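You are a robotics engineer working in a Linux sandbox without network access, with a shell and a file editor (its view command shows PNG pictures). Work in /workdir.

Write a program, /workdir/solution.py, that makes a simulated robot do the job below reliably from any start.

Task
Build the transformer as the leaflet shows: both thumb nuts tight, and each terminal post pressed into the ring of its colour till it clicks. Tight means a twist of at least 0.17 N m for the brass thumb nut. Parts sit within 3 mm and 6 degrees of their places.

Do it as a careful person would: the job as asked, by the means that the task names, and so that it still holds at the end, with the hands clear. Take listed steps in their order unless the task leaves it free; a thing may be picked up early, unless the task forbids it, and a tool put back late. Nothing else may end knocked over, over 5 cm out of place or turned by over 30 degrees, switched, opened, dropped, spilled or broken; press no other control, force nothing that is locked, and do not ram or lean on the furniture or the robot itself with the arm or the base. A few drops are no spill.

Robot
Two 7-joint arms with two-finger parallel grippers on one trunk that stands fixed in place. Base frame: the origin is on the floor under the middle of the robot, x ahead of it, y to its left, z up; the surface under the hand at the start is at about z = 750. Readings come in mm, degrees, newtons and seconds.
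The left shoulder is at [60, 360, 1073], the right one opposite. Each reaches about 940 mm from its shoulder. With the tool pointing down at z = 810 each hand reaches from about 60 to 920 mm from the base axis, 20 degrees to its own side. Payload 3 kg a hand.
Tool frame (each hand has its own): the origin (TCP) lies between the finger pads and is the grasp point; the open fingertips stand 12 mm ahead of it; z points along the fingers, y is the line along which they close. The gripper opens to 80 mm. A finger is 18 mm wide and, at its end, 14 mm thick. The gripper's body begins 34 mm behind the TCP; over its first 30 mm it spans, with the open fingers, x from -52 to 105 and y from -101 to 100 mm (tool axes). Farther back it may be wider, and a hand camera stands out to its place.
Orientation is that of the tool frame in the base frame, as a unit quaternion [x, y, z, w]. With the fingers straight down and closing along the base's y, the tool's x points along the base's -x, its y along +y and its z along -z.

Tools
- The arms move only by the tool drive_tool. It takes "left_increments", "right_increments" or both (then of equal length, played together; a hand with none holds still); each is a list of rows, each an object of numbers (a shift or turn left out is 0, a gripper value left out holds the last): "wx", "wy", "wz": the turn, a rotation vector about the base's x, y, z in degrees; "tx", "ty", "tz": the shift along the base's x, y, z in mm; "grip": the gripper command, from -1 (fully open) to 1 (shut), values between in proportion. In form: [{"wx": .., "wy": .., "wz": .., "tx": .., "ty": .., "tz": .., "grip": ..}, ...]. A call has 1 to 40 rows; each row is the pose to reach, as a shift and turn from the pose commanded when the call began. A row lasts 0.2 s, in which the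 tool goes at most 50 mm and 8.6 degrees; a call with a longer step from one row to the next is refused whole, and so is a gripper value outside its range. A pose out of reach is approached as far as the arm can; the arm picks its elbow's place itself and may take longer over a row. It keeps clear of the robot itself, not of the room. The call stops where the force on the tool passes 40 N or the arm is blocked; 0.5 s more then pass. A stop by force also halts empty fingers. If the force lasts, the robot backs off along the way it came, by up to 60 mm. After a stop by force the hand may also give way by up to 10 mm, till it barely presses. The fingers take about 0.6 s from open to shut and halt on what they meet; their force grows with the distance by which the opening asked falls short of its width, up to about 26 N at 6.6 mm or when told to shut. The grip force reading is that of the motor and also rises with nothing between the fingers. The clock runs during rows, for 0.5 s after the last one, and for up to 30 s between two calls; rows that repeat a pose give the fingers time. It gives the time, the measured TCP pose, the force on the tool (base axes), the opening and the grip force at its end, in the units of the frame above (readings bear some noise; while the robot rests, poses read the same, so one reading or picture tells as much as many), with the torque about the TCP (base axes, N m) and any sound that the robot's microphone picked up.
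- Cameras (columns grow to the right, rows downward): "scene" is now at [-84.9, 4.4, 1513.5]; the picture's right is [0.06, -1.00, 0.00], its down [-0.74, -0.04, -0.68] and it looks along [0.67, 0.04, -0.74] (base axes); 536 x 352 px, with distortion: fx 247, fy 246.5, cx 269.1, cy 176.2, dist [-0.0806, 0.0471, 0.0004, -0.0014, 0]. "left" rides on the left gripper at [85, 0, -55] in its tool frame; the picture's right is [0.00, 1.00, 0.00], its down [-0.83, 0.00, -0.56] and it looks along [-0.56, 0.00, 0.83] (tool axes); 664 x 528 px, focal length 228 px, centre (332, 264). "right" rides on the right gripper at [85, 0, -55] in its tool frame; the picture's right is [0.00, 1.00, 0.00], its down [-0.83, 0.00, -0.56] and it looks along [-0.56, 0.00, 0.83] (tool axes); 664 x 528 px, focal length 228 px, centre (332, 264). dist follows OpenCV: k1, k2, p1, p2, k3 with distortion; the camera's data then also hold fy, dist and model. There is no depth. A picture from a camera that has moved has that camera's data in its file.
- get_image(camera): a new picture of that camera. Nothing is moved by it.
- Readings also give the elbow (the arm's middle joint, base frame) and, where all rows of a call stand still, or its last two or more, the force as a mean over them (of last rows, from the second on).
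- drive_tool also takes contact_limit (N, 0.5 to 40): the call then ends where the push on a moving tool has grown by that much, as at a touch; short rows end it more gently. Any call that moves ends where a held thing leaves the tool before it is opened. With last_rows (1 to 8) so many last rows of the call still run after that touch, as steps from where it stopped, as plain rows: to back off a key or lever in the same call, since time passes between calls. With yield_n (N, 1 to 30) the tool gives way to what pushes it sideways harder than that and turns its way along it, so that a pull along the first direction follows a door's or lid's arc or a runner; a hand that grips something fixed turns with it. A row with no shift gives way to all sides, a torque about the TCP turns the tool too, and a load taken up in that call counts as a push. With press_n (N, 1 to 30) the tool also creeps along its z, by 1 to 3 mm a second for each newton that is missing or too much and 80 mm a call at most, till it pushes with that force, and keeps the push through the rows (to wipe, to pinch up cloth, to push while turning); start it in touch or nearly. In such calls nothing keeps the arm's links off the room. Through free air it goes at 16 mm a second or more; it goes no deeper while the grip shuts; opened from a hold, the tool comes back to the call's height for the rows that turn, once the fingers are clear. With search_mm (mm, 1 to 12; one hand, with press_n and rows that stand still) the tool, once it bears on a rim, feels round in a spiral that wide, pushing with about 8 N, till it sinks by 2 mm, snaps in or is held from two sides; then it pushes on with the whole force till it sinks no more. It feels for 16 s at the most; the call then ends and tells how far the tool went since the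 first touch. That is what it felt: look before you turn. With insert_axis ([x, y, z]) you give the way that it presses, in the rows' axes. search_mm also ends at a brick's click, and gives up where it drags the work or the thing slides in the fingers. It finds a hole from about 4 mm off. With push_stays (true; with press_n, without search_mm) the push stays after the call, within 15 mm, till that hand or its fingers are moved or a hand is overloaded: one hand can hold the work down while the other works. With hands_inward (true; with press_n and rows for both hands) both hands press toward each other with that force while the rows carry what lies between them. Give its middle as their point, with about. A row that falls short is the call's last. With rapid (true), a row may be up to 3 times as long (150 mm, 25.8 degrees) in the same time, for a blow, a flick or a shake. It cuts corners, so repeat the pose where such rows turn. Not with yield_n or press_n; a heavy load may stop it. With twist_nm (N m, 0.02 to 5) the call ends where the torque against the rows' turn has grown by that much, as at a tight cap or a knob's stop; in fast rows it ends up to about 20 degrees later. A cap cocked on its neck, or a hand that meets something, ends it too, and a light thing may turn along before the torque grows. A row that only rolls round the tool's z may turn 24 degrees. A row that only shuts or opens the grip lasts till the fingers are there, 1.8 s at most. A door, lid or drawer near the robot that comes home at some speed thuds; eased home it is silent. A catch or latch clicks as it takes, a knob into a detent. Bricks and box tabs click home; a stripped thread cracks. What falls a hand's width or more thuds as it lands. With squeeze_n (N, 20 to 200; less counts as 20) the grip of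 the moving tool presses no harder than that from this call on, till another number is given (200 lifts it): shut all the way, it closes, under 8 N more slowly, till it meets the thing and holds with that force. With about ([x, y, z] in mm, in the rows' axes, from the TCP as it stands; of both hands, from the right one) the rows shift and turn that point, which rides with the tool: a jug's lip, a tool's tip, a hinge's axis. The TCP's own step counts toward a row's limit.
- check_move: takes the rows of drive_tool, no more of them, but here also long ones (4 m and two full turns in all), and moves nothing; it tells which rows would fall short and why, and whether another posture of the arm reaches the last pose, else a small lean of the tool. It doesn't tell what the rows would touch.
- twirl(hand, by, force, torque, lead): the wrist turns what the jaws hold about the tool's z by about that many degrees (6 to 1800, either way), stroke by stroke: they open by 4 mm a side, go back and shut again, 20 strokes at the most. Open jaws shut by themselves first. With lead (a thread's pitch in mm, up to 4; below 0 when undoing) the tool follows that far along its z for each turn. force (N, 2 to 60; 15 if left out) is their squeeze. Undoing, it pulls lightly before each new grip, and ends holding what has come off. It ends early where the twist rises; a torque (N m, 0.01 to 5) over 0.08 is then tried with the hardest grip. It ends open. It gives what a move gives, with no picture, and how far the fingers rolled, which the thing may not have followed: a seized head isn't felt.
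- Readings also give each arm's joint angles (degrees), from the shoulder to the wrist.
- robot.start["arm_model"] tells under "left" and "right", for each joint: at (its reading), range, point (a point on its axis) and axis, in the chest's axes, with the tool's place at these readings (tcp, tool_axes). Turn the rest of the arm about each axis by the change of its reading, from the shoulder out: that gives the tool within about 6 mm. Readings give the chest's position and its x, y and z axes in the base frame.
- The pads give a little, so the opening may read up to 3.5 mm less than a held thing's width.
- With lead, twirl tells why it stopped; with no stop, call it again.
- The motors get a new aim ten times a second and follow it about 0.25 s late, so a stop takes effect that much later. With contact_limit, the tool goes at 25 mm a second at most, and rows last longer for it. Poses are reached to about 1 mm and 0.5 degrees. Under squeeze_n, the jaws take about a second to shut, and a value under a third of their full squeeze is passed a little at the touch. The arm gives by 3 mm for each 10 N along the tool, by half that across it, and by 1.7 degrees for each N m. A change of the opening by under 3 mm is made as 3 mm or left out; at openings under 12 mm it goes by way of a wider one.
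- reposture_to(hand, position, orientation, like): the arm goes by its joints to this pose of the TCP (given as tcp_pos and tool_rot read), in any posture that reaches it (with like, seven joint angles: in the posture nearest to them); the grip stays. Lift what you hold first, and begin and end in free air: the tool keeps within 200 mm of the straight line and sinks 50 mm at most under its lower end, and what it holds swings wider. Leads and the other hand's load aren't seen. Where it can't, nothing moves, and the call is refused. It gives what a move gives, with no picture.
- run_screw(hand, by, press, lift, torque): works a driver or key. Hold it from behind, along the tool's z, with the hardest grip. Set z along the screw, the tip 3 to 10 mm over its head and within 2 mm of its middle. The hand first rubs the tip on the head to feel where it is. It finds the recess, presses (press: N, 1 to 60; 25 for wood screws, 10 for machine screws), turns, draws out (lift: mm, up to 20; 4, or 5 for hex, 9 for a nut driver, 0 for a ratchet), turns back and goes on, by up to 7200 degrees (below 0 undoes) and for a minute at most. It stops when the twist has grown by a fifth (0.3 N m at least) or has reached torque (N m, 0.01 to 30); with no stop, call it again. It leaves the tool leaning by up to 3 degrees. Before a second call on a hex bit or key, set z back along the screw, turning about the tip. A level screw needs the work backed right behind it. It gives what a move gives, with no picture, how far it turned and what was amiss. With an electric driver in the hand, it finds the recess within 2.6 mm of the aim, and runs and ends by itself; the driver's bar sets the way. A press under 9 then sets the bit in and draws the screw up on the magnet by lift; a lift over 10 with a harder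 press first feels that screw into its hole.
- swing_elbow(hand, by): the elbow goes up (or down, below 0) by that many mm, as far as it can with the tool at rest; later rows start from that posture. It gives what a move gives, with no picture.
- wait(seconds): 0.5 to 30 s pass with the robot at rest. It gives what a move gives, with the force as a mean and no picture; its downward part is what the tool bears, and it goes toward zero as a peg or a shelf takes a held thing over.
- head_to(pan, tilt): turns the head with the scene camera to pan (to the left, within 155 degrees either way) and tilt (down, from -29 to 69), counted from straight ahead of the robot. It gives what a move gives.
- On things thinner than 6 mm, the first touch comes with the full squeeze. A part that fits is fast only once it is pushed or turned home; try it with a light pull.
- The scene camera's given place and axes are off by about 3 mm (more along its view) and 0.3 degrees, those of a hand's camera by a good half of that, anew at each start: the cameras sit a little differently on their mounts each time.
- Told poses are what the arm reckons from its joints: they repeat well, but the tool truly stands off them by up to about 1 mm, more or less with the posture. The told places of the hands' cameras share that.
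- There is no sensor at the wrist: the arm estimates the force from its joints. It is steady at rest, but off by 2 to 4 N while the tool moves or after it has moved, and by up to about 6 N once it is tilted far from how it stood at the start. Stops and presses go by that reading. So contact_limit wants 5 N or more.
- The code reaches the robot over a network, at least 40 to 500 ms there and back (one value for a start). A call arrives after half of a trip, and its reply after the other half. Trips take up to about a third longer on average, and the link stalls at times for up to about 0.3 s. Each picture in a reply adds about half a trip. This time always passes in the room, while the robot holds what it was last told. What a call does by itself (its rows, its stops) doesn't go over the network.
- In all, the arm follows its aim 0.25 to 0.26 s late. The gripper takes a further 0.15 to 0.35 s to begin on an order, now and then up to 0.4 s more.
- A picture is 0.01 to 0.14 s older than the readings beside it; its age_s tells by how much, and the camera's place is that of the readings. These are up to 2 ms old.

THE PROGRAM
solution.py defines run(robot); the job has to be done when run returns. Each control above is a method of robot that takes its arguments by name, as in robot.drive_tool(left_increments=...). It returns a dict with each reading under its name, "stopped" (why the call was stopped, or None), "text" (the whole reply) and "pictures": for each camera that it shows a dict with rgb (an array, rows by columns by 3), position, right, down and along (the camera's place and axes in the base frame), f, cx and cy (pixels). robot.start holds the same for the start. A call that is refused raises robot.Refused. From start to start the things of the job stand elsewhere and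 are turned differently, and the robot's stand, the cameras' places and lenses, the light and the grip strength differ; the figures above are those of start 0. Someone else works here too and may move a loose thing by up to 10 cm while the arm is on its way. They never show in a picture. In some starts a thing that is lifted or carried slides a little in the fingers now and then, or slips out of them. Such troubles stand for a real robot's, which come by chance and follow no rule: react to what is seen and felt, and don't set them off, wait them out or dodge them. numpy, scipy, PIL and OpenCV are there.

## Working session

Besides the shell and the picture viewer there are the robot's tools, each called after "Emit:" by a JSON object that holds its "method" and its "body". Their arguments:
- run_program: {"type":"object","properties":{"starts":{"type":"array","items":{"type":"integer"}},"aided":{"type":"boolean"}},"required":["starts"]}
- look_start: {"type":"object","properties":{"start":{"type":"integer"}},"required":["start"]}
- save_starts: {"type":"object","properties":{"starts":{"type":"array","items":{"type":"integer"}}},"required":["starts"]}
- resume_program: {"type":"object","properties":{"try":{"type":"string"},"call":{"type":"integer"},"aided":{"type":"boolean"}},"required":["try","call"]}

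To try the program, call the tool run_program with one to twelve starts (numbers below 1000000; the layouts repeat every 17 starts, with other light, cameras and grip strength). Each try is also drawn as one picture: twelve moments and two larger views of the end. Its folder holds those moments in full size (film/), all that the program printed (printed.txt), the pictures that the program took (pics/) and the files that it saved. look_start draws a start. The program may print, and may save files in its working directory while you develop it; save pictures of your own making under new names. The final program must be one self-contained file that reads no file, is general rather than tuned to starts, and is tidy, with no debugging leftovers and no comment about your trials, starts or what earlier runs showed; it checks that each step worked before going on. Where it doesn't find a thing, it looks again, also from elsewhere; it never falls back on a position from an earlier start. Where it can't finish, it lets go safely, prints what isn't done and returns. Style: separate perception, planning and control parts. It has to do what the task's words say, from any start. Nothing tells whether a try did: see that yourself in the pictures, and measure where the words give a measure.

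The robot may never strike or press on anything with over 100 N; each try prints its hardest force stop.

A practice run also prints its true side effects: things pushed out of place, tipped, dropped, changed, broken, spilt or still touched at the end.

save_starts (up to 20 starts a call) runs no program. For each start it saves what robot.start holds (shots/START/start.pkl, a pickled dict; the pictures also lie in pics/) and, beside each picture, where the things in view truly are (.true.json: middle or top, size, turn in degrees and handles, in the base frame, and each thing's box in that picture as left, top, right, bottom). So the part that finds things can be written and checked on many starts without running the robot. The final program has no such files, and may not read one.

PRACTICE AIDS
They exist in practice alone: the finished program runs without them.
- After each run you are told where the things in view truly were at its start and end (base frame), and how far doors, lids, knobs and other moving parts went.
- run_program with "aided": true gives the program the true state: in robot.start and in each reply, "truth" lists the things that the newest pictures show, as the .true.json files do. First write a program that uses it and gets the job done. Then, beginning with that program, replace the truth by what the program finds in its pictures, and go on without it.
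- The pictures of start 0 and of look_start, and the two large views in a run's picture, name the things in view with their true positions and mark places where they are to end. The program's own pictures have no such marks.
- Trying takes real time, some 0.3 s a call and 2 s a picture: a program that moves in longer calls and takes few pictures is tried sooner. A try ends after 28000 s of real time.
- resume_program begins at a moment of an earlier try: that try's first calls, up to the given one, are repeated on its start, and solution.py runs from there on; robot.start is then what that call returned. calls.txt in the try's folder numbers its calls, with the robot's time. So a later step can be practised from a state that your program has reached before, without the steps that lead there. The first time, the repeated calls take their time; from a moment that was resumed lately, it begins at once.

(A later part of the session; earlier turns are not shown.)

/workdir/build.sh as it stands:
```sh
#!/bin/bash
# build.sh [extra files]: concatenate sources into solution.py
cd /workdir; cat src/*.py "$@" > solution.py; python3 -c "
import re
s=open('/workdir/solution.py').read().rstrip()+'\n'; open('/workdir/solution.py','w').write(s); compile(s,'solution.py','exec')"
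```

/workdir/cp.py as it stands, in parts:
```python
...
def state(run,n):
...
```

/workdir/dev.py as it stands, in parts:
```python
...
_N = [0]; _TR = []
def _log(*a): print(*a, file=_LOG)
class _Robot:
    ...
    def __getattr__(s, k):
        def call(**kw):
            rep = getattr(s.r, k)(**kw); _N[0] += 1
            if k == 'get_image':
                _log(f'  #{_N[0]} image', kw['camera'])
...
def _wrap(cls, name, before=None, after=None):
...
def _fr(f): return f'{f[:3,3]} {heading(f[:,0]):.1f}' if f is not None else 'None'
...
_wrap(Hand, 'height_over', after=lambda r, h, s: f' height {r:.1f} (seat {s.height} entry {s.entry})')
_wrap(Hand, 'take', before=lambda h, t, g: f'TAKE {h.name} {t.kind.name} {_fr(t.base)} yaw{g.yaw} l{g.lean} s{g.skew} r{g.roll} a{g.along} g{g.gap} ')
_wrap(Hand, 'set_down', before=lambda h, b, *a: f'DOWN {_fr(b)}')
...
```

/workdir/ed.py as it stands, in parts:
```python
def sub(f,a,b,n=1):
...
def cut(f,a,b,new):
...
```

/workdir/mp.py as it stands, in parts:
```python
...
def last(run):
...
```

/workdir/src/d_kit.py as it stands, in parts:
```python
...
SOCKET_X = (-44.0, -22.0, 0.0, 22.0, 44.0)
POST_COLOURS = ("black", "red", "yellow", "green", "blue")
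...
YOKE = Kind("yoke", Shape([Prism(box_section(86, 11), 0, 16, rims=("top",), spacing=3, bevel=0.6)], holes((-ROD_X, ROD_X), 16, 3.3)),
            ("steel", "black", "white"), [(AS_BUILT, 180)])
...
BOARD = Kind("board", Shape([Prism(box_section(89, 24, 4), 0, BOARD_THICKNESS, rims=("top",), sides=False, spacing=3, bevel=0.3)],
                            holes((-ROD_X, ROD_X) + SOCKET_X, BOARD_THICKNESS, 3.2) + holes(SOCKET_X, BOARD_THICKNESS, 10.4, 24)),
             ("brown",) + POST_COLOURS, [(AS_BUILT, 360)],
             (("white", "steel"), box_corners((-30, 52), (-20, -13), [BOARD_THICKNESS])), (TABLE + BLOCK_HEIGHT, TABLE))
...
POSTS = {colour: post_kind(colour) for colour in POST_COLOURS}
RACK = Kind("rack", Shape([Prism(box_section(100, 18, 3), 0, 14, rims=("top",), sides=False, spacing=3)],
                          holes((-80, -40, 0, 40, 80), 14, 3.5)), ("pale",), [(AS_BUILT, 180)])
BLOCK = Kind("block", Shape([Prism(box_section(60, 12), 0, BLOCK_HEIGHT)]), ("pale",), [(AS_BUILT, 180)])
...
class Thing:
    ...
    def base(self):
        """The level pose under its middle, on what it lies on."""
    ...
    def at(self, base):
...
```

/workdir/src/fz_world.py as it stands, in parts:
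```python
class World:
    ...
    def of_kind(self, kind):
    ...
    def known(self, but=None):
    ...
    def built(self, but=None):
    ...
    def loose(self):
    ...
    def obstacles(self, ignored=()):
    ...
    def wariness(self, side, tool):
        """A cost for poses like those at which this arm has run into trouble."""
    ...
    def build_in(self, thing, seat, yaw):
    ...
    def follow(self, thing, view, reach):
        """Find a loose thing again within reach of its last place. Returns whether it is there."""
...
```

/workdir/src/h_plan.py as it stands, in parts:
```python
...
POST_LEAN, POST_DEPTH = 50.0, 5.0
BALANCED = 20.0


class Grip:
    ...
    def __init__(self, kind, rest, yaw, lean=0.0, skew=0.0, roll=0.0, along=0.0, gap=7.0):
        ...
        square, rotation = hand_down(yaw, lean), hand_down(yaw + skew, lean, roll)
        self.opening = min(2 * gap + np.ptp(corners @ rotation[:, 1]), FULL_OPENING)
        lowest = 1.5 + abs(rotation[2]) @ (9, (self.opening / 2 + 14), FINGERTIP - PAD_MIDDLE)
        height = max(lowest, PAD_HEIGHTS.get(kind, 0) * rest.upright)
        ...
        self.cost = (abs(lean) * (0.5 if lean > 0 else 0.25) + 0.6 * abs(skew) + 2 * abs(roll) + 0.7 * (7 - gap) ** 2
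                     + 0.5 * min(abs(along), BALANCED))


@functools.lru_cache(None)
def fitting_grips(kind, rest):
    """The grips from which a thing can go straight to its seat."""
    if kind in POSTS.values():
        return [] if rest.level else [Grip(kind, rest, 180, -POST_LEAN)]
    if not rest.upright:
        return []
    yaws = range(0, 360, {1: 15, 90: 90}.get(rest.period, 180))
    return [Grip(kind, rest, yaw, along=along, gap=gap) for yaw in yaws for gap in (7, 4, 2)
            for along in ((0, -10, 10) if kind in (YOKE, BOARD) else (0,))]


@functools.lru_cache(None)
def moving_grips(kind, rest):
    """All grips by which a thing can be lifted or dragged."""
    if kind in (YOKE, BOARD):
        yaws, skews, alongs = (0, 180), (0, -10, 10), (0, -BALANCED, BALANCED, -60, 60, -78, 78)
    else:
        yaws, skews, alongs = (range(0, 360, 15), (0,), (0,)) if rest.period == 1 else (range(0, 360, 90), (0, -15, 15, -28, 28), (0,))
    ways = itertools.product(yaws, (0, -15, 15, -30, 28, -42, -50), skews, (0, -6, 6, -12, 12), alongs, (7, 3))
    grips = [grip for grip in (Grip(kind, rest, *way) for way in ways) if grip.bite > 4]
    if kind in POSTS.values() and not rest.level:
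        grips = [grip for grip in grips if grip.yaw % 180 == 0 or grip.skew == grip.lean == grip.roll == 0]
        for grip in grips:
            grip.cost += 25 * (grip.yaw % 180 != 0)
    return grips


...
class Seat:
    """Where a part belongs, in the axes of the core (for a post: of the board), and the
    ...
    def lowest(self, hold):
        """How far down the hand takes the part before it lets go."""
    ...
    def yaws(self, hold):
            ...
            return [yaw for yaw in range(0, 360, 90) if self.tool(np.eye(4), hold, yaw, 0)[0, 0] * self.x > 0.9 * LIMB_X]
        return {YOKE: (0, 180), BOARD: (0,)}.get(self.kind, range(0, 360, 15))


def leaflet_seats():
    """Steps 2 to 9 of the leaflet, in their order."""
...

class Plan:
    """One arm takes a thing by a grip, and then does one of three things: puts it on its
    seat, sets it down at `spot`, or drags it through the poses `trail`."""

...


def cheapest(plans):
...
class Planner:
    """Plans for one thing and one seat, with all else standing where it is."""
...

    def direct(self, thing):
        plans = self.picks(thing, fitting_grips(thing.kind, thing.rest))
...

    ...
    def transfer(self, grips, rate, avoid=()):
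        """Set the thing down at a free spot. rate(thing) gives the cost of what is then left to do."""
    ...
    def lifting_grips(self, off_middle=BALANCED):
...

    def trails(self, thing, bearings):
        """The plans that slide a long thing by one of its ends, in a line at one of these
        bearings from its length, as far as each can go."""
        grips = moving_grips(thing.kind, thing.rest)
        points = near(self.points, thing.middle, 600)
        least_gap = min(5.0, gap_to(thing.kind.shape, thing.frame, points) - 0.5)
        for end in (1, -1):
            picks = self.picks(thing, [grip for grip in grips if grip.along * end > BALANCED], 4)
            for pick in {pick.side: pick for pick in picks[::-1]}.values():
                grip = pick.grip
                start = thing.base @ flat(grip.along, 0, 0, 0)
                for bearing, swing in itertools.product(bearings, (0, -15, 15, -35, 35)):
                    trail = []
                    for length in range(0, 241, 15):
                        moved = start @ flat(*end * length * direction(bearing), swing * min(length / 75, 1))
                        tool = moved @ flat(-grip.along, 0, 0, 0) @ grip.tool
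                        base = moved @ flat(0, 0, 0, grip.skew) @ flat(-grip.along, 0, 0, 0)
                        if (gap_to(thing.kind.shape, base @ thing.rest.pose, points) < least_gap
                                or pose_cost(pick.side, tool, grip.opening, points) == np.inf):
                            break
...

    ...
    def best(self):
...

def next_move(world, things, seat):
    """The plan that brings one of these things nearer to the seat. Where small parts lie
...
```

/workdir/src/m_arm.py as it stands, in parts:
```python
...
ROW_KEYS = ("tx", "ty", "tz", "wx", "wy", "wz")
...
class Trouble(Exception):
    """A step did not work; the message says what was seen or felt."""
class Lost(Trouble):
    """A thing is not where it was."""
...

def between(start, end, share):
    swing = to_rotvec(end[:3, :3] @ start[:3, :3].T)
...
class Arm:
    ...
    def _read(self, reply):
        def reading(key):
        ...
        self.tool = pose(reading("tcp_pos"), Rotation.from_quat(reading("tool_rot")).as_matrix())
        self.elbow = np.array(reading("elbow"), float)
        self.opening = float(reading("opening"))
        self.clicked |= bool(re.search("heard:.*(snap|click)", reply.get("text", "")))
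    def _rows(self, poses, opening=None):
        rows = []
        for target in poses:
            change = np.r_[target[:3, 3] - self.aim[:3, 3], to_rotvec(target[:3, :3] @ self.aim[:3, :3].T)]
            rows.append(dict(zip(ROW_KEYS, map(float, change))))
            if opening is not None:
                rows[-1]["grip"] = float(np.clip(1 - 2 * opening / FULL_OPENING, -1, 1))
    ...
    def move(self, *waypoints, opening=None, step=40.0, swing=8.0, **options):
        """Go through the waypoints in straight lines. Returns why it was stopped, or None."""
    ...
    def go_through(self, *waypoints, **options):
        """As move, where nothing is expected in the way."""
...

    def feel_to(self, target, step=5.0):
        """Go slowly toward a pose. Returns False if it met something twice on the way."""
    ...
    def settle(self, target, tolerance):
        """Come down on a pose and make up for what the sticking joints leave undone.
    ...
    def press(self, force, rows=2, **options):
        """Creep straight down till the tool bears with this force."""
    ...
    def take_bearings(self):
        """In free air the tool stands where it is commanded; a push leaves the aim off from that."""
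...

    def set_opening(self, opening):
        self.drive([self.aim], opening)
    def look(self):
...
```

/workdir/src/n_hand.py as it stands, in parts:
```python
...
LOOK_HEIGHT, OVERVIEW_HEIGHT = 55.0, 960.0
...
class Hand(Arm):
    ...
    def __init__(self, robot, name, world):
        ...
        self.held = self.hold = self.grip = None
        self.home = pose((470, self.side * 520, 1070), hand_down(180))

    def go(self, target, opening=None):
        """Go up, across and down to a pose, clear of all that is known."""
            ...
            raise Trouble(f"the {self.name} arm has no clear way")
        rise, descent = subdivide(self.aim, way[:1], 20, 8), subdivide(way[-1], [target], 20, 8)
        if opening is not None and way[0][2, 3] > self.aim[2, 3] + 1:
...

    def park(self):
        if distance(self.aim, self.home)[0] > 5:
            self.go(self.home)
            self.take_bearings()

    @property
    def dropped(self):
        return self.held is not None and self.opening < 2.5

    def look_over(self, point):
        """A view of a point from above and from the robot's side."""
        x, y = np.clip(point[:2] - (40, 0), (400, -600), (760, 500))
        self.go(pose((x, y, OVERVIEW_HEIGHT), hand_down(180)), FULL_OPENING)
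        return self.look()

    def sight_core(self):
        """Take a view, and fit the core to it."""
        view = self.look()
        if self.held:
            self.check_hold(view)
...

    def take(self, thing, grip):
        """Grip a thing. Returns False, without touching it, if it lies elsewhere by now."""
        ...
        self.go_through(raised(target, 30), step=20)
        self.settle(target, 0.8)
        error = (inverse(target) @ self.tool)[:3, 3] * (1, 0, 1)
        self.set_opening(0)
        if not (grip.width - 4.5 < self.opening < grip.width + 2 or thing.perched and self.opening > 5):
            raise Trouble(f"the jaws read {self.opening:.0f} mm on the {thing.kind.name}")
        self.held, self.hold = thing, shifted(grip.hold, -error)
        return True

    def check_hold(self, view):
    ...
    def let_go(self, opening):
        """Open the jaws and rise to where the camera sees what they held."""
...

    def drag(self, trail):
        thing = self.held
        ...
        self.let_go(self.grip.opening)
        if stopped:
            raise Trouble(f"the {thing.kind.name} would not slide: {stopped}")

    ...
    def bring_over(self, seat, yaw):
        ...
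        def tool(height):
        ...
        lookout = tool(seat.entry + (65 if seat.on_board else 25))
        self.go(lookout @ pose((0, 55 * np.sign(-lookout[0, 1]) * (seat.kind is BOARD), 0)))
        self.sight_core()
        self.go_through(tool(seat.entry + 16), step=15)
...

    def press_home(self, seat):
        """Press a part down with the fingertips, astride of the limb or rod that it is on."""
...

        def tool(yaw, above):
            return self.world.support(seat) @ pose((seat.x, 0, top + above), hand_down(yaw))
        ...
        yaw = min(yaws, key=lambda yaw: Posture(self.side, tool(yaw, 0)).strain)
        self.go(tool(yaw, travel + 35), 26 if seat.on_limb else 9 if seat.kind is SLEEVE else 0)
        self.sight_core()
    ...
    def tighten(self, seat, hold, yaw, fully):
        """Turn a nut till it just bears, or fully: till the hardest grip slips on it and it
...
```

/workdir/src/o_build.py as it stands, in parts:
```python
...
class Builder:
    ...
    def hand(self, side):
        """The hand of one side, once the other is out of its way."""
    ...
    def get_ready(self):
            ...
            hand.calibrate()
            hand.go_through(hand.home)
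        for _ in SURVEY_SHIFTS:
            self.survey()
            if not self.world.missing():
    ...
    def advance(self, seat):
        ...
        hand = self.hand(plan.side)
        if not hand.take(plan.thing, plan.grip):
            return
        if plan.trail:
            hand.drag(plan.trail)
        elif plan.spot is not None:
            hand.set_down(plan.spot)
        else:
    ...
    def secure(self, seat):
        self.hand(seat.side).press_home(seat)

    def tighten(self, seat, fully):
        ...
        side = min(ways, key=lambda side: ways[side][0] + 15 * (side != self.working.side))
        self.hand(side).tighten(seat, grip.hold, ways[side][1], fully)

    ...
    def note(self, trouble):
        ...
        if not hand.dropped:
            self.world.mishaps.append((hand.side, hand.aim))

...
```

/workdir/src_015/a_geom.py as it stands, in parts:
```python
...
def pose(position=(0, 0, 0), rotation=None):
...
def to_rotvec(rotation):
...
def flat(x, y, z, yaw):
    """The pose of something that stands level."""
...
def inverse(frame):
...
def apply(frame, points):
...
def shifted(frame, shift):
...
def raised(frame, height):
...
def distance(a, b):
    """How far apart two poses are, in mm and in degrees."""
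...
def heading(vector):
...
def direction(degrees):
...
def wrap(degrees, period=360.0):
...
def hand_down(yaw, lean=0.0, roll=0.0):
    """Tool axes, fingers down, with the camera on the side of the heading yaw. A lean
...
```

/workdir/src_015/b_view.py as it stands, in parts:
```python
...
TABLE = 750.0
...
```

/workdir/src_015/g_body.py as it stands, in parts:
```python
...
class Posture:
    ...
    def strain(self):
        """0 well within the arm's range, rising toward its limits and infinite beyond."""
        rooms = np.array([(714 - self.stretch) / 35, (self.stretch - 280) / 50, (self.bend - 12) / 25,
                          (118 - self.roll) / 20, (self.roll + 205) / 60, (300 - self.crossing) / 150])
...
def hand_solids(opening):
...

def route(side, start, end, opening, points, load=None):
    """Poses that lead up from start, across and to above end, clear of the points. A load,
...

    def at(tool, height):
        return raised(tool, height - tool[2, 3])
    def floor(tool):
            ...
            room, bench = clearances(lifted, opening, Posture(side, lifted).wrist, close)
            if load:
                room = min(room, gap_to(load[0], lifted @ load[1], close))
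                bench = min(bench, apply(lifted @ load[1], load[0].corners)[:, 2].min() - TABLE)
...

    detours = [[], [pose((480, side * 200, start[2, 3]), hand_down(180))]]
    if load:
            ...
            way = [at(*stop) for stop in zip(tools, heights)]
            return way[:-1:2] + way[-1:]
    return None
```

```bash
cd /workdir && cp -r src src_018 && python3 - <<'EOF'
from ed import *
# posture: a straight wrist is awkward, not impossible
sub('g','(self.bend - 12) / 25,','self.bend / 37,')
cut('g','def route(side','    def at(tool','''def routes(side, start, end, opening, points, load=None):
    """Ways that lead up from start, across and to above end, clear of the points; the best first.
    A load, (shape, hold), is carried low, and over the bare bench where there is a choice."""
    def in_reach(tool):
        posture = Posture(side, tool)
        return posture.stretch < 716 and posture.crossing < 300

''')
cut('g','    detours = [[],','    if load:\n        halfway','''    def upright(tool):
        return pose(tool[:3, 3], hand_down(180))

    near_by = pose((480, side * 200, start[2, 3]), hand_down(180))
    detours = [[], [near_by], [upright(start)], [upright(end)], [upright(start), near_by, upright(end)]]
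''')
sub('g','''            return way[:-1:2] + way[-1:]
    return None
''','''            yield way[:-1:2] + way[-1:]
''')
# grips
sub('h','''        self.opening = min(2 * gap + np.ptp(corners @ rotation[:, 1]), FULL_OPENING)
''','''        between_pads = np.clip(corners, (-25, -25, 0), (25, 25, rest.top))
        self.opening = min(2 * gap + np.ptp(between_pads @ rotation[:, 1]), FULL_OPENING)
''')
sub('h','''                     + 0.5 * min(abs(along), BALANCED))

''','''                     + 0.5 * min(abs(along), BALANCED))

    def slides(self, base, bearing):
        """The ways to slide a long thing at a bearing from its length, as lists of (tool, base)."""
        for swing in (0, -15, 15, -35, 35):
            spots = [base @ flat(*(self.along, 0, 0) + np.sign(self.along) * length * direction(bearing), swing * min(length / 75, 1))
                     for length in SLIDE_LENGTHS]
            yield 0.2 * abs(swing), [(spot @ flat(-self.along, 0, 0, 0) @ self.tool,
                                      spot @ flat(0, 0, 0, self.skew) @ flat(-self.along, 0, 0, 0)) for spot in spots]


class Touch:
    """A way to slide a long thing where there is no room for the jaws: the shut fingertips bear
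    on its top and draw it along, and its far end trails behind them."""

    def __init__(self, rest, yaw, lean, along):
        rotation = hand_down(yaw, lean)
        self.along, self.opening, self.cost = along, 0.0, 45 + 0.25 * abs(lean) - 0.3 * abs(along)
        self.tool = pose((along, 0, rest.top + TOUCH_GAP) - rotation @ (9 * np.sign(lean), 0, FINGERTIP), rotation)

    def slides(self, base, bearing):
        way, trail = np.sign(self.along) * direction(bearing), []
        if abs(bearing) < 90 and way @ self.tool[:3, 2] < 0.01:
            for length in SLIDE_LENGTHS:
                lag = 2 * np.degrees(np.arctan(np.tan(np.radians(bearing / 2)) * np.exp(-length / (abs(self.along) + 80))))
                trail.append((base @ shifted(self.tool, length * way),
                              base @ flat(*(self.along, 0, 0) + length * way, bearing - lag) @ flat(-self.along, 0, 0, 0)))
            yield 0, trail

''')
sub('h','BALANCED = 20.0\n','BALANCED, TOUCH_GAP, SLIDE_LENGTHS = 20.0, 4.0, range(0, 241, 15)\n')
sub('h','''        grips = [grip for grip in grips if grip.yaw % 180 == 0 or grip.skew == grip.lean == grip.roll == 0]
        for grip in grips:
            grip.cost += 25 * (grip.yaw % 180 != 0)
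    return grips
''','''        grips = [grip for grip in grips if grip.yaw % 180 == 0 or abs(grip.skew) < 20 and not grip.roll]
        for grip in grips:
            grip.cost += 40 * (grip.yaw % 180 != 0)
    return grips


@functools.lru_cache(None)
def touches(rest):
    return [Touch(rest, *way) for way in itertools.product(range(0, 360, 20), (0, -15, 15, -30, -45), (-66, 66, -40, 40))]
''')
cut('h','    def trails(self','    def drag(self','''    def trails(self, thing, bearings):
        """The plans that slide a long thing by one of its ends, in a line at one of these
        bearings from its length, as far as each can go."""
        points = near(self.points, thing.middle, 600)
        least_gap = min(5.0, gap_to(thing.kind.shape, thing.frame, points) - 0.5)

        def works(pick, tool, base):
            return (gap_to(thing.kind.shape, base @ thing.rest.pose, points) >= least_gap
                    and pose_cost(pick.side, tool, pick.grip.opening, points) < np.inf)

        choices = [moving_grips(thing.kind, thing.rest)] + [touches(thing.rest)] * int(thing.base[2, 3] < TABLE + 1)
        for grips, end in itertools.product(choices, (1, -1)):
            picks = self.picks(thing, [grip for grip in grips if grip.along * end > BALANCED], 4)
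            for pick, bearing in itertools.product({pick.side: pick for pick in picks[::-1]}.values(), bearings):
                for cost, trail in pick.grip.slides(thing.base, bearing):
                    trail = list(itertools.takewhile(lambda stop: works(pick, *stop), trail))
                    yield Plan(pick.cost + cost + 0.1 * abs(wrap(bearing, 180)) + 60, pick.side, thing, pick.grip, trail=trail)

''')
EOF
cat > t30.py <<'EOF'
from mp import *
import time,os
def simulate(W,done=0,full=False):
    out=[]
    seats=leaflet_seats()+[Seat(POSTS[c],x,8,18) for c,x in zip(POST_COLOURS,SOCKET_X)]
    for seat in seats:
        c=[t for t in W.of_kind(seat.kind) if t.seat is None and t.frame is not None]
        if not c: continue
        txt=seat.kind.name[:3]+':'; t0=time.time()
        for k in range(8):
            p=next_move(W,c,seat)
            if not p: txt+='NONE'; W.build_in(c[0],seat,0); break
            txt+='' if p.thing in c else '!'+p.thing.kind.name[:3]; g=p.grip; sd='LR'[p.side<0]
            d=f'T{g.along}' if isinstance(g,Touch) else (f'y{g.yaw}' if seat.on_board and g.yaw%180 else '')+(f'l{g.lean:.0f}' if g.lean else '')+(f's{g.skew:.0f}' if g.skew else '')+(f'a{g.along:.0f}' if g.along else '')+(f'r{g.roll:.0f}' if g.roll else '')+(f'g{g.gap:.0f}' if g.gap<7 else '')
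            if p.spot is not None: txt+=f'{sd}{d}>'; p.thing.frame=p.spot@p.thing.rest.pose
            elif p.trail: txt+=f'{sd}{d}~{len(p.trail)*15-15}>'; p.thing.frame=p.trail[-1][1]@p.thing.rest.pose
            else:
                txt+=f'{sd}{d}'+(f'({p.cost:.0f})' if p.cost>25 else ''); W.build_in(p.thing,seat,0); break
        else: txt+='LOOP'; W.build_in(c[0],seat,0)
        out.append(txt+(f'[{time.time()-t0:.0f}s]' if time.time()-t0>5 else ''))
        if seat.kind is YOKE and not full: break
    return ' '.join(o for o in out if not re.fullmatch(r'...:[LR](l-15|l-50)?(>[LR](l-50)?)?',o))
def first(run):
    S,_=pickle.load(open(f'/workdir/runs/{run}/states.pkl','rb')); return max(k for k in S if k<0)
if __name__=='__main__':
    for r in sys.argv[1:]: print(r,simulate(state(r,first(r))[0],full=True),flush=True)
EOF
export OMP_NUM_THREADS=1; (python3 t30.py 018_start3 018_start6 018_start7 & python3 t30.py 018_start1 018_start14 018_start12; wait)
```

```text
018_start1 spa:L(27) yok:Ll-15a78~105>L[6s] sle:Rl-30r-6>R[6s] red:Rl-50(33) gre:Ry90l-42>Rl-50
018_start14 yok:Ll-30s10r6>L boa:Ra10 nut:R(46)[11s] red:Rl-50(42) yel:Rl-50(27) gre:Rl-50(26) blu:Rl-50(45)
018_start3 spa:L(26) tap:Ll-42>R yok:NONE[10s] boa:Rl-30s10>R nut:Rl-30r-6>R[9s] bla:Ll-50(33) blu:Ly270l15>Rl-50[5s]
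018_start12 yok:Rl-30s-10a20r6>R[5s] red:Rl-50(28)
018_start6 yok:Ll-42s-10a20r12>R[6s] sle:Rl-50>R[11s] nut:R(28) bla:Rl-30s-15>Rl-50 yel:Rl-50(37)
018_start7 yok:Ll-30a78r12~150>L[15s] sle:R(37) sle:R(52)[9s] boa:Ra10 gre:Rl-50(29) blu:Ry90>Rl-50
```

```bash
cd /workdir && cat > t26.py <<'EOF'
from mp import *
r='018_start3'; w,st=state(r,last(r))
y=w.of_kind(YOKE)[0]
seat=[s for s in leaflet_seats() if s.kind is YOKE][0]
small=[o for o in w.loose() if o.kind not in (YOKE,BOARD,RACK)]
for ign in (small,small+[w.board]):
  P=Planner(w,y,seat,ign)
  for p in P.picks(y,touches(y.rest),4)[:4]: print(p.side,p.cost,p.grip.along,heading((y.base@p.grip.tool)[:,0]),(y.base@p.grip.tool)[:3,2])
  for p in P.trails(y,range(-60,61,15)):
    b=p.trail[-1][1]; pk=cheapest(P.picks(y.at(b),P.lifting_grips(),1)); pe=cheapest(P.picks(y.at(b),moving_grips(YOKE,y.rest),1))
    print(len(p.trail),b[:2,3],heading(b[:,0]),pk and (pk.cost,pk.grip.along,pk.grip.gap,pk.grip.skew),pe and (pe.cost,pe.grip.along))
EOF
python3 t26.py
```

```text
-1 56.68074340547227 -66 -27.707401827699623 [ 0.23 -0.12 -0.97]
1 [866.29 -66.39] 72.29259817230037 None None
1 [866.29 -66.39] 72.29259817230037 None None
1 [866.29 -66.39] 72.29259817230037 None None
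1 [866.29 -66.39] 72.29259817230037 None None
-1 56.68074340547227 -66 -27.707401827699623 [ 0.23 -0.12 -0.97]
1 [866.29 -66.39] 72.29259817230037 None None
1 [866.29 -66.39] 72.29259817230037 None None
1 [866.29 -66.39] 72.29259817230037 None None
1 [866.29 -66.39] 72.29259817230037 None None
```

```bash
cd /workdir && cat > t26.py <<'EOF'
from mp import *
r='018_start3'; w,st=state(r,last(r))
y=w.of_kind(YOKE)[0]
core=surfaces(w.built()); B=near(w.bench.points,y.middle,300); oth=surfaces([t for t in w.known() if t not in w.built() and t.kind in (BOARD,RACK,BLOCK,YOKE)])
for yaw in range(0,360,20):
  for lean in (0,-8,-15,-30,-45,15):
    g=Touch(y.rest,yaw,lean,-66); t=y.base@g.tool; po=Posture(-1,t)
    rs=[clearances(t,0,po.wrist,p)[0] for p in (core,B,oth)]
    if min(rs)>-3: print(round(heading(t[:,0])),lean,np.array(rs),f'{po.stretch:.0f} {po.roll:.0f} {po.strain:.0f}')
EOF
python3 t26.py
```

```text
112 -30 [-1.19  6.14  2.91] 756 70 inf
112 -45 [10.81 -1.81  2.91] 773 65 inf
132 -8 [ 0.13 18.    3.53] 745 61 inf
132 -15 [12.99 18.    3.94] 758 58 inf
132 -30 [18.   11.59  4.36] 789 54 inf
132 -45 [18.   -1.12  4.46] 822 51 inf
152 -8 [-1.14 18.    3.98] 751 42 inf
152 -15 [10.09 18.    4.93] 772 40 inf
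152 -30 [18.   18.    6.21] 818 38 inf
172 -8 [-1.29 18.    3.98] 755 23 inf
172 -15 [ 9.92 18.    4.93] 781 22 inf
172 -30 [18.   18.    6.32] 838 21 inf
-168 -8 [-2.56 18.    3.53] 757 4 inf
-168 -15 [ 4.58 18.    3.94] 785 4 inf
-168 -30 [18.   18.    4.36] 847 4 inf
-148 0 [-1.76 18.    2.8 ] 736 -16 inf
-148 -8 [-1.64 18.    2.89] 756 -15 inf
-148 -15 [ 5.11 18.    2.91] 783 -14 inf
-148 -30 [18.   18.    2.91] 843 -14 inf
-128 -45 [ 4.03 -1.63  2.8 ] 879 -31 inf
-48 0 [ 8.29 18.    2.8 ] 736 -116 inf
-48 -8 [ 0.4  18.    3.39] 728 -112 inf
-48 15 [14.33 18.    3.94] 758 -122 inf
-28 0 [16.86 18.    2.8 ] 736 -136 inf
-28 -8 [ 7.76 18.    4.03] 722 -133 inf
-28 -15 [ 1.58 18.    5.02] 707 -126 16
-28 15 [18.    8.58  4.93] 772 -140 inf
-8 0 [16.86 18.    2.8 ] 736 -156 inf
-8 -8 [ 4.32 18.    4.03] 719 -154 inf
-8 15 [18.    3.27  4.93] 781 -158 inf
12 0 [16.86 18.    2.8 ] 736 -176 inf
12 -8 [ 2.6  18.    3.39] 717 -176 inf
12 15 [18.    3.78  3.94] 785 -176 inf
32 0 [ 1.46 18.    2.8 ] 736 -196 inf
32 -8 [ 0.32 18.    2.91] 718 -197 inf
32 15 [ 6.77 11.64  2.91] 783 -194 inf
```

```bash
cd /workdir && python3 - <<'EOF'
from ed import *
sub('h',"(0, -15, 15, -30, -45), (-66, 66, -40, 40))]","(0, -8, -16, 15, -30, -45), (-78, 78, -60, 60, -35, 35))]")
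sub('h',"way @ self.tool[:3, 2] < 0.01","way @ self.tool[:3, 2] < 0.06")
sub('h','''        self.tool = pose((along, 0, rest.top + TOUCH_GAP) - rotation @ (9 * np.sign(lean), 0, FINGERTIP), rotation)
''','''        tip = (along, 0, rest.top + TOUCH_GAP + 9 * abs(rotation[2, 0])) + np.sign(lean) * (2 * direction(yaw) - 9 * direction(yaw) * (abs(lean) > 20))
        self.tool = pose(tip - FINGERTIP * rotation[:, 2], rotation)
''')
EOF
cat > t26.py <<'EOF'
from mp import *
r='018_start3'; w,st=state(r,last(r))
y=w.of_kind(YOKE)[0]
seat=[s for s in leaflet_seats() if s.kind is YOKE][0]
small=[o for o in w.loose() if o.kind not in (YOKE,BOARD,RACK)]
for ign in (small,small+[w.board]):
  P=Planner(w,y,seat,ign)
  for p in P.picks(y,touches(y.rest),4)[:4]: print(p.side,p.cost,p.grip.along,heading((y.base@p.grip.tool)[:,0]),(y.base@p.grip.tool)[:3,2])
  for p in P.trails(y,range(-60,61,15)):
   for k in range(len(p.trail)-1,-1,-3):
    b=p.trail[k][1]; pk=cheapest(P.picks(y.at(b),P.lifting_grips(),1)); pe=cheapest(P.picks(y.at(b),moving_grips(YOKE,y.rest),1))
    print(k,b[:2,3],round(heading(b[:,0])),pk and (round(pk.cost),pk.grip.along,pk.grip.gap,pk.grip.skew),pe and (round(pe.cost),pe.grip.along))
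EOF
python3 t26.py
```

```text
-1 41.496972668075784 -78 -7.707401827699649 [ 0.14 -0.02 -0.99]
-1 46.97846976958065 -78 -27.70740182769962 [ 0.12 -0.06 -0.99]
-1 50.52108723707357 -78 12.292598172300389 [ 0.14  0.03 -0.99]
-1 55.01797118075612 -60 -27.707401827699623 [ 0.24 -0.13 -0.96]
0 [866.29 -66.39] 72 None None
0 [866.29 -66.39] 72 None None
0 [866.29 -66.39] 72 None None
0 [866.29 -66.39] 72 None None
1 [861.72 -80.68] 72 None None
6 [ 853.5  -154.09] 79 (69, -20.0, 7, 10) (21, -60)
3 [ 859.33 -109.97] 76 None (35, -78)
0 [866.29 -66.39] 72 None None
6 [ 868.45 -150.92] 85 (66, -20.0, 7, 0) (38, -78)
3 [ 866.35 -107.97] 80 None (48, -78)
0 [866.29 -66.39] 72 None None
-1 41.496972668075784 -78 -7.707401827699649 [ 0.14 -0.02 -0.99]
-1 46.97846976958065 -78 -27.70740182769962 [ 0.12 -0.06 -0.99]
-1 50.52108723707357 -78 12.292598172300389 [ 0.14  0.03 -0.99]
-1 55.01797118075612 -60 -27.707401827699623 [ 0.24 -0.13 -0.96]
0 [866.29 -66.39] 72 None None
0 [866.29 -66.39] 72 None None
0 [866.29 -66.39] 72 None None
0 [866.29 -66.39] 72 None None
1 [861.72 -80.68] 72 None None
8 [ 850.11 -183.69] 80 (26, -20.0, 7, 0) (19, -60)
5 [ 855.33 -139.33] 78 None (19, -78)
2 [861.51 -95.37] 75 None (49, -78)
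8 [ 870.83 -179.99] 88 (47, -20.0, 7, 0) (39, -78)
5 [ 867.54 -136.5 ] 83 (86, -20.0, 7, 10) (34, -78)
2 [866.09 -93.91] 77 None (58, -78)
```

```bash
cd /workdir && python3 - <<'EOF'
from ed import *
cut('h','        tip = (along, 0, rest.top','    def slides(self, base, bearing):\n        way','''        tip = (9 * np.sign(lean) * (abs(lean) > 10), 0, FINGERTIP)
        self.tool = pose((along, 0, rest.top + TOUCH_GAP) - rotation @ tip, rotation)

''')
sub('h',"(0, -8, -16, 15, -30, -45), (-78, 78, -60, 60, -35, 35))]","(0, -10, -20, 15, -32, -45), (-79, 79, -60, 60, -35, 35))]")
cut('h','def next_move(',None,'''def make_room(world, thing, seat, movable):
    """The plan that sets aside one of the movable things that keep this thing from its seat."""
    wish = Planner(world, thing, seat, movable).best()
    if not wish:
        return None
    trail = wish.trail or [(thing.base @ wish.grip.tool, thing.base)]
    swept = [apply(tool, hand_solids(round(wish.grip.opening))[3].reshape(-1, 3)) for tool, _ in trail]
    swept += [surfaces([thing.at(base)]) for _, base in trail]

    def room_from(other):
        points = surfaces([other])
        return min(min(clearances(tool, wish.grip.opening, Posture(wish.side, tool).wrist, points)[0],
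                       gap_to(thing.kind.shape, base @ thing.rest.pose, points) - 5) for tool, base in trail)

    planners = (Planner(world, other, seat) for other in sorted(movable, key=room_from) if room_from(other) < 18)
    return next(filter(None, (planner.transfer(planner.lifting_grips(), lambda moved: 0, swept) for planner in planners)), None)


def next_move(world, things, seat):
    """The plan that brings one of these things nearer to the seat. Where other parts lie
    in the way of all, it is the plan that sets one of those aside, a small one if that will do."""
    plan = cheapest(Planner(world, thing, seat).direct(thing) for thing in things if not thing.perched)
    if not plan or plan.cost > 45:
        plan = cheapest(Planner(world, thing, seat).best() for thing in things)
    for spared, thing in itertools.product(((RACK, YOKE, BOARD), (RACK,)), things):
        plan = plan or make_room(world, thing, seat, [other for other in world.loose() if other is not thing and other.kind not in spared])
    return plan
''')
sub('h','''

class Plan:''','''
    def pressing(self, support, yaw, above):
        """The pose at which the fingertips are this far above the part when it is home."""
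        return support @ pose((self.x, 0, self.height + self.kind.height + FINGERTIP + above), hand_down(yaw))


class Plan:''')
sub('h','''

    def pressing''','''

    def pressing''')
sub('h','''    def direct(self, thing):''','''    def pressing(self):
        """The arm and the yaw of its hand that suit best to press the part home."""
        seat, support = self.seat, self.world.support(self.seat)

        def cost(way):
            tool = seat.pressing(support, way[1], seat.entry - seat.height + 35)
            return min(Posture(way[0], tool).strain, 200) + self.world.wariness(way[0], tool) + 10 * (way[0] != seat.side)

        return min(itertools.product((1, -1), [180 * (seat.x < 0)] if seat.on_limb else [0, 180]), key=cost)

    def direct(self, thing):''')
# control
sub('m','''    def feel_to(self''','''    def reaches(self, poses):
        """Whether the arm could go through these poses from where it stands."""
        poses = poses[::-1][::len(poses) // 40 + 1][::-1]
        return "short" not in self.robot.check_move(**self._rows(poses))["text"]

    def feel_to(self''')
sub('m','''        rows = []
        for target in poses:
            change = np.r_[target[:3, 3] - self.aim[:3, 3], to_rotvec(target[:3, :3] @ self.aim[:3, :3].T)]
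            rows.append(dict(zip(ROW_KEYS, map(float, change))))
''','''        rows, swing = [], np.zeros(3)
        for target in poses:
            short_way = to_rotvec(target[:3, :3] @ self.aim[:3, :3].T)
            swing = min(short_way, short_way * (1 - 360 / max(norm(short_way), 1e-9)), key=lambda way: norm(way - swing))
            rows.append(dict(zip(ROW_KEYS, map(float, np.r_[target[:3, 3] - self.aim[:3, 3], swing]))))
''')
sub('m','''        self.elbow = np.array(reading("elbow"), float)
''','''        self.elbow, self.joints = np.array(reading("elbow"), float), np.array(reading("joint angles"), float)
''')
sub('m','''    def set_opening(self''','''    def reposture(self, target, joints):
        """Go by the joints to a pose, in the posture nearest to these joint angles."""
        self._read(self.robot.reposture_to(hand=self.name, position=target[:3, 3].tolist(), like=joints.tolist(),
                                           orientation=Rotation.from_matrix(target[:3, :3]).as_quat().tolist()))
        self.aim = self.tool

    def set_opening(self''')
sub('m','''def between(start''','''class NoWay(Trouble):
    """An arm cannot get to a pose."""

    def __init__(self, name, target):
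        super().__init__(f"the {name} arm has no clear way")
        self.target = target


def between(start''')
cut('n','    def go(self','        rise, descent','''    def go(self, target, opening=None, beyond=None):
        """Go up, across and down to a pose, clear of all that is known, so that the pose `beyond` is in reach next."""
        load, ends = self.held and (self.held.kind.shape, self.hold), [target] if beyond is None else [target, beyond]
        ways = routes(self.side, self.aim, target, max(self.opening, opening or 0), self.world.obstacles([self.held]), load)
        way = next((way for way in ways if self.reaches(way + ends)), None)
        if not way:
            raise NoWay(self.name, ends[-1])
''')
cut('n','    def park(self','    @property','''    def park(self):
        if distance(self.aim, self.home)[0] > 5:
            try:
                self.go(self.home)
            except NoWay:
                self.untangle()
            self.take_bearings()

    def untangle(self):
        """Rise high above everything, and take up the posture that the arm had at home."""
        self.move(raised(self.aim, self.home[2, 3] - self.aim[2, 3]))
        if self.tool[2, 3] < TABLE + 250:
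            raise NoWay(self.name, self.home)
        self.reposture(self.home, self.home_joints)

''')
sub('n','''        self.home = pose((470, self.side * 520, 1070), hand_down(180))
''','''        self.home, self.home_joints = pose((470, self.side * 520, 1070), hand_down(180)), self.joints
''')
cut('n','    def take(self','        view = self.look()\n        if not (self.world.follow','''    def reach_for(self, thing, grip):
        """Bring the open hand to a thing. Returns False, without touching it, if it lies elsewhere by now."""
        planned, rest, self.grip = thing.base @ grip.tool, thing.rest, grip
        self.go(raised(planned, LOOK_HEIGHT), grip.opening, planned)
''')
sub('n','''        self.settle(target, 0.8)
        error = (inverse(target) @ self.tool)[:3, 3] * (1, 0, 1)
''','''        self.settle(target, 0.8)
        return True

    def take(self, thing):
        grip = self.grip
        error = (inverse(thing.base @ grip.tool) @ self.tool)[:3, 3] * (1, 0, 1)
''')
sub('n','''        self.held, self.hold = thing, shifted(grip.hold, -error)
        return True
''','''        self.held, self.hold = thing, shifted(grip.hold, -error)
''')
cut('n','    def drag(self','        if stopped:\n            raise Trouble(f"the {thing.kind.name} would','''    def drag(self, thing, trail):
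        """Slide a thing through a trail, in the jaws or under the fingertips."""
        options = {}
        if isinstance(self.grip, Touch):
            self.feel_to(raised(self.aim, -TOUCH_GAP), step=2)
            self.press(10)
            options = {"press_n": 10, "insert_axis": [0, 0, -1]}
        else:
            self.take(thing)
        offset = self.aim[:3, 3] - trail[0][0][:3, 3]
        stopped = self.move(*(shifted(tool, offset) for tool, _ in trail), step=8, swing=4, **options)
        thing.frame = min(trail, key=lambda stop: distance(stop[0], self.tool)[0])[1] @ thing.rest.pose
        self.let_go(self.grip.opening)
        self.take_bearings()
        if not self.world.follow(thing, self.look(), 60 + thing.kind.shape.radius):
            raise Lost(thing)
''')
sub('n','''        self.go(lookout @ pose((0, 55 * np.sign(-lookout[0, 1]) * (seat.kind is BOARD), 0)))
''','''        aside = 55 * np.sign(-lookout[0, 1]) * (seat.kind is BOARD)
        self.go(lookout @ pose((0, aside, 0)), beyond=tool(seat.lowest(self.hold)))
''')
cut('n','    def press_home(self','        self.go(tool(yaw, travel','''    def press_home(self, seat, yaw):
        """Press a part down with the fingertips, astride of the limb or rod that it is on."""
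        def tool(above):
            return seat.pressing(self.world.support(seat), yaw, above)

        travel = seat.entry - seat.height
''')
s=open('src/n_hand.py').read().replace('tool(yaw, ','tool('); open('src/n_hand.py','w').write(s)
sub('o','''        if not hand.take(plan.thing, plan.grip):
            return
        if plan.trail:
            hand.drag(plan.trail)
        elif plan.spot is not None:
''','''        if not hand.reach_for(plan.thing, plan.grip):
            return
        if plan.trail:
            hand.drag(plan.thing, plan.trail)
            return
        hand.take(plan.thing)
        if plan.spot is not None:
''')
sub('o','''        self.hand(seat.side).press_home(seat)''','''        side, yaw = Planner(self.world, seat.part, seat).pressing()
        self.hand(side).press_home(seat, yaw)''')
sub('o','''            hand.go_through(hand.home)
        for _ in''','''            hand.go_through(hand.home)
            hand.home_joints = hand.joints
        for _ in''')
sub('o','''append((hand.side, hand.aim))''','''append((hand.side, getattr(trouble, "target", hand.aim)))''')
s=open('dev.py').read()
s=s.replace("_wrap(Hand, 'take', before=lambda h, t, g: f'TAKE {h.name} {t.kind.name} {_fr(t.base)} yaw{g.yaw} l{g.lean} s{g.skew} r{g.roll} a{g.along} g{g.gap} ')",
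"_wrap(Hand, 'reach_for', before=lambda h, t, g: f'TAKE {h.name} {t.kind.name} {_fr(t.base)} ' + (f'TOUCH {g.along}' if isinstance(g, Touch) else f'yaw{g.yaw} l{g.lean} s{g.skew} r{g.roll} a{g.along} g{g.gap} '))\n_wrap(Hand, 'drag', before=lambda h, t, tr: f'DRAG to {_fr(tr[-1][1])}')")
s=s.replace("            if k == 'get_image':","            if k == 'check_move':\n                if 'short' in rep['text']: _log(f'  #{_N[0]} check', rep['text'][:200])\n                return rep\n            if k == 'get_image':")
open('dev.py','w').write(s)
EOF
grep -n "def pressing" -B4 -A4 src/h_plan.py | head -30; python3 lint.py; python3 t30.py 018_start3; cat runs/023_start5/calls.txt | tail -2
```

```text
160-        seats += [Seat(kind, x, height, entry) for x in xs]
161-        height = LIMB_TOP if kind is TAPED_COIL else height + kind.height
162-    return seats
163-
164:    def pressing(self, support, yaw, above):
165-        """The pose at which the fingertips are this far above the part when it is home."""
166-        return support @ pose((self.x, 0, self.height + self.kind.height + FINGERTIP + above), hand_down(yaw))
167-
168-
--
213-            return pose_cost(side, tool, width + 7, points[:0] if seat.on_limb else points) + ease + self.world.wariness(side, tool)
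214-
215-        return min(((cost(yaw), yaw) for yaw in seat.yaws(hold)), default=(np.inf, None))
216-
217:    def pressing(self):
218-        """The arm and the yaw of its hand that suit best to press the part home."""
219-        seat, support = self.seat, self.world.support(self.seat)
220-
221-        def cost(way):
undefined set()
unused names set()
unused attrs set()
foreign attrs ['Refused', 'T', 'accumulate', 'append', 'argmax', 'as_euler', 'as_matrix', 'as_quat', 'as_rotvec', 'astype', 'check_move', 'drive_tool', 'fromkeys', 'get', 'get_image', 'group', 'insert', 'inv', 'items', 'join', 'max', 'mean', 'min', 'query', 'ravel', 'reposture_to', 'reshape', 'solve', 'start', 'sum', 'swing_elbow', 'tolist', 'values']
long lines 0 lines 2099
018_start3 spa:L(26) tap:Ll-42>R yok:!boaRl-30s10>!nutRl-30r-6>RT-79~120>Rl-30a-20>R[26s] bla:Ll-50(33) blu:Ly270l15>Rl-50[5s]
501 66.0 s check_move
502 66.2 s check_move
```

```bash
cd /workdir && python3 - <<'EOF'
from ed import *
blk='''
    def pressing(self, support, yaw, above):
        """The pose at which the fingertips are this far above the part when it is home."""
        return support @ pose((self.x, 0, self.height + self.kind.height + FINGERTIP + above), hand_down(yaw))
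'''
sub('h',blk,'')
sub('h','''BOARD: (0,)}.get(self.kind, range(0, 360, 15))
''','''BOARD: (0,)}.get(self.kind, range(0, 360, 15))
'''+blk)
sub('o','''        self.hand(side).tighten(''','''        if ways[side][0] == np.inf:
            raise Trouble(f"neither hand can get at {seat}")
        self.hand(side).tighten(''')
EOF
sed -n 150,172p src/h_plan.py; ./build.sh dev.py
```

```text
            return [yaw for yaw in range(0, 360, 90) if self.tool(np.eye(4), hold, yaw, 0)[0, 0] * self.x > 0.9 * LIMB_X]
        return {YOKE: (0, 180), BOARD: (0,)}.get(self.kind, range(0, 360, 15))

    def pressing(self, support, yaw, above):
        """The pose at which the fingertips are this far above the part when it is home."""
        return support @ pose((self.x, 0, self.height + self.kind.height + FINGERTIP + above), hand_down(yaw))


def leaflet_seats():
    """Steps 2 to 9 of the leaflet, in their order."""
    seats, height = [], 28.0
    for kind, xs, entry in ([(kind, (-LIMB_X, LIMB_X), LIMB_TOP) for kind in (SPACER, COPPER_COIL, SPACER, TAPED_COIL)]
                            + [(YOKE, (0,), ROD_TOP), (SLEEVE, (-ROD_X, ROD_X), ROD_TOP),
                               (BOARD, (0,), ROD_TOP), (NUT, (-ROD_X, ROD_X), ROD_TOP)]):
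        seats += [Seat(kind, x, height, entry) for x in xs]
        height = LIMB_TOP if kind is TAPED_COIL else height + kind.height
    return seats


class Plan:
    """One arm takes a thing by a grip, and then does one of three things: puts it on its
    seat, sets it down at `spot`, or drags it through the poses `trail`."""
```

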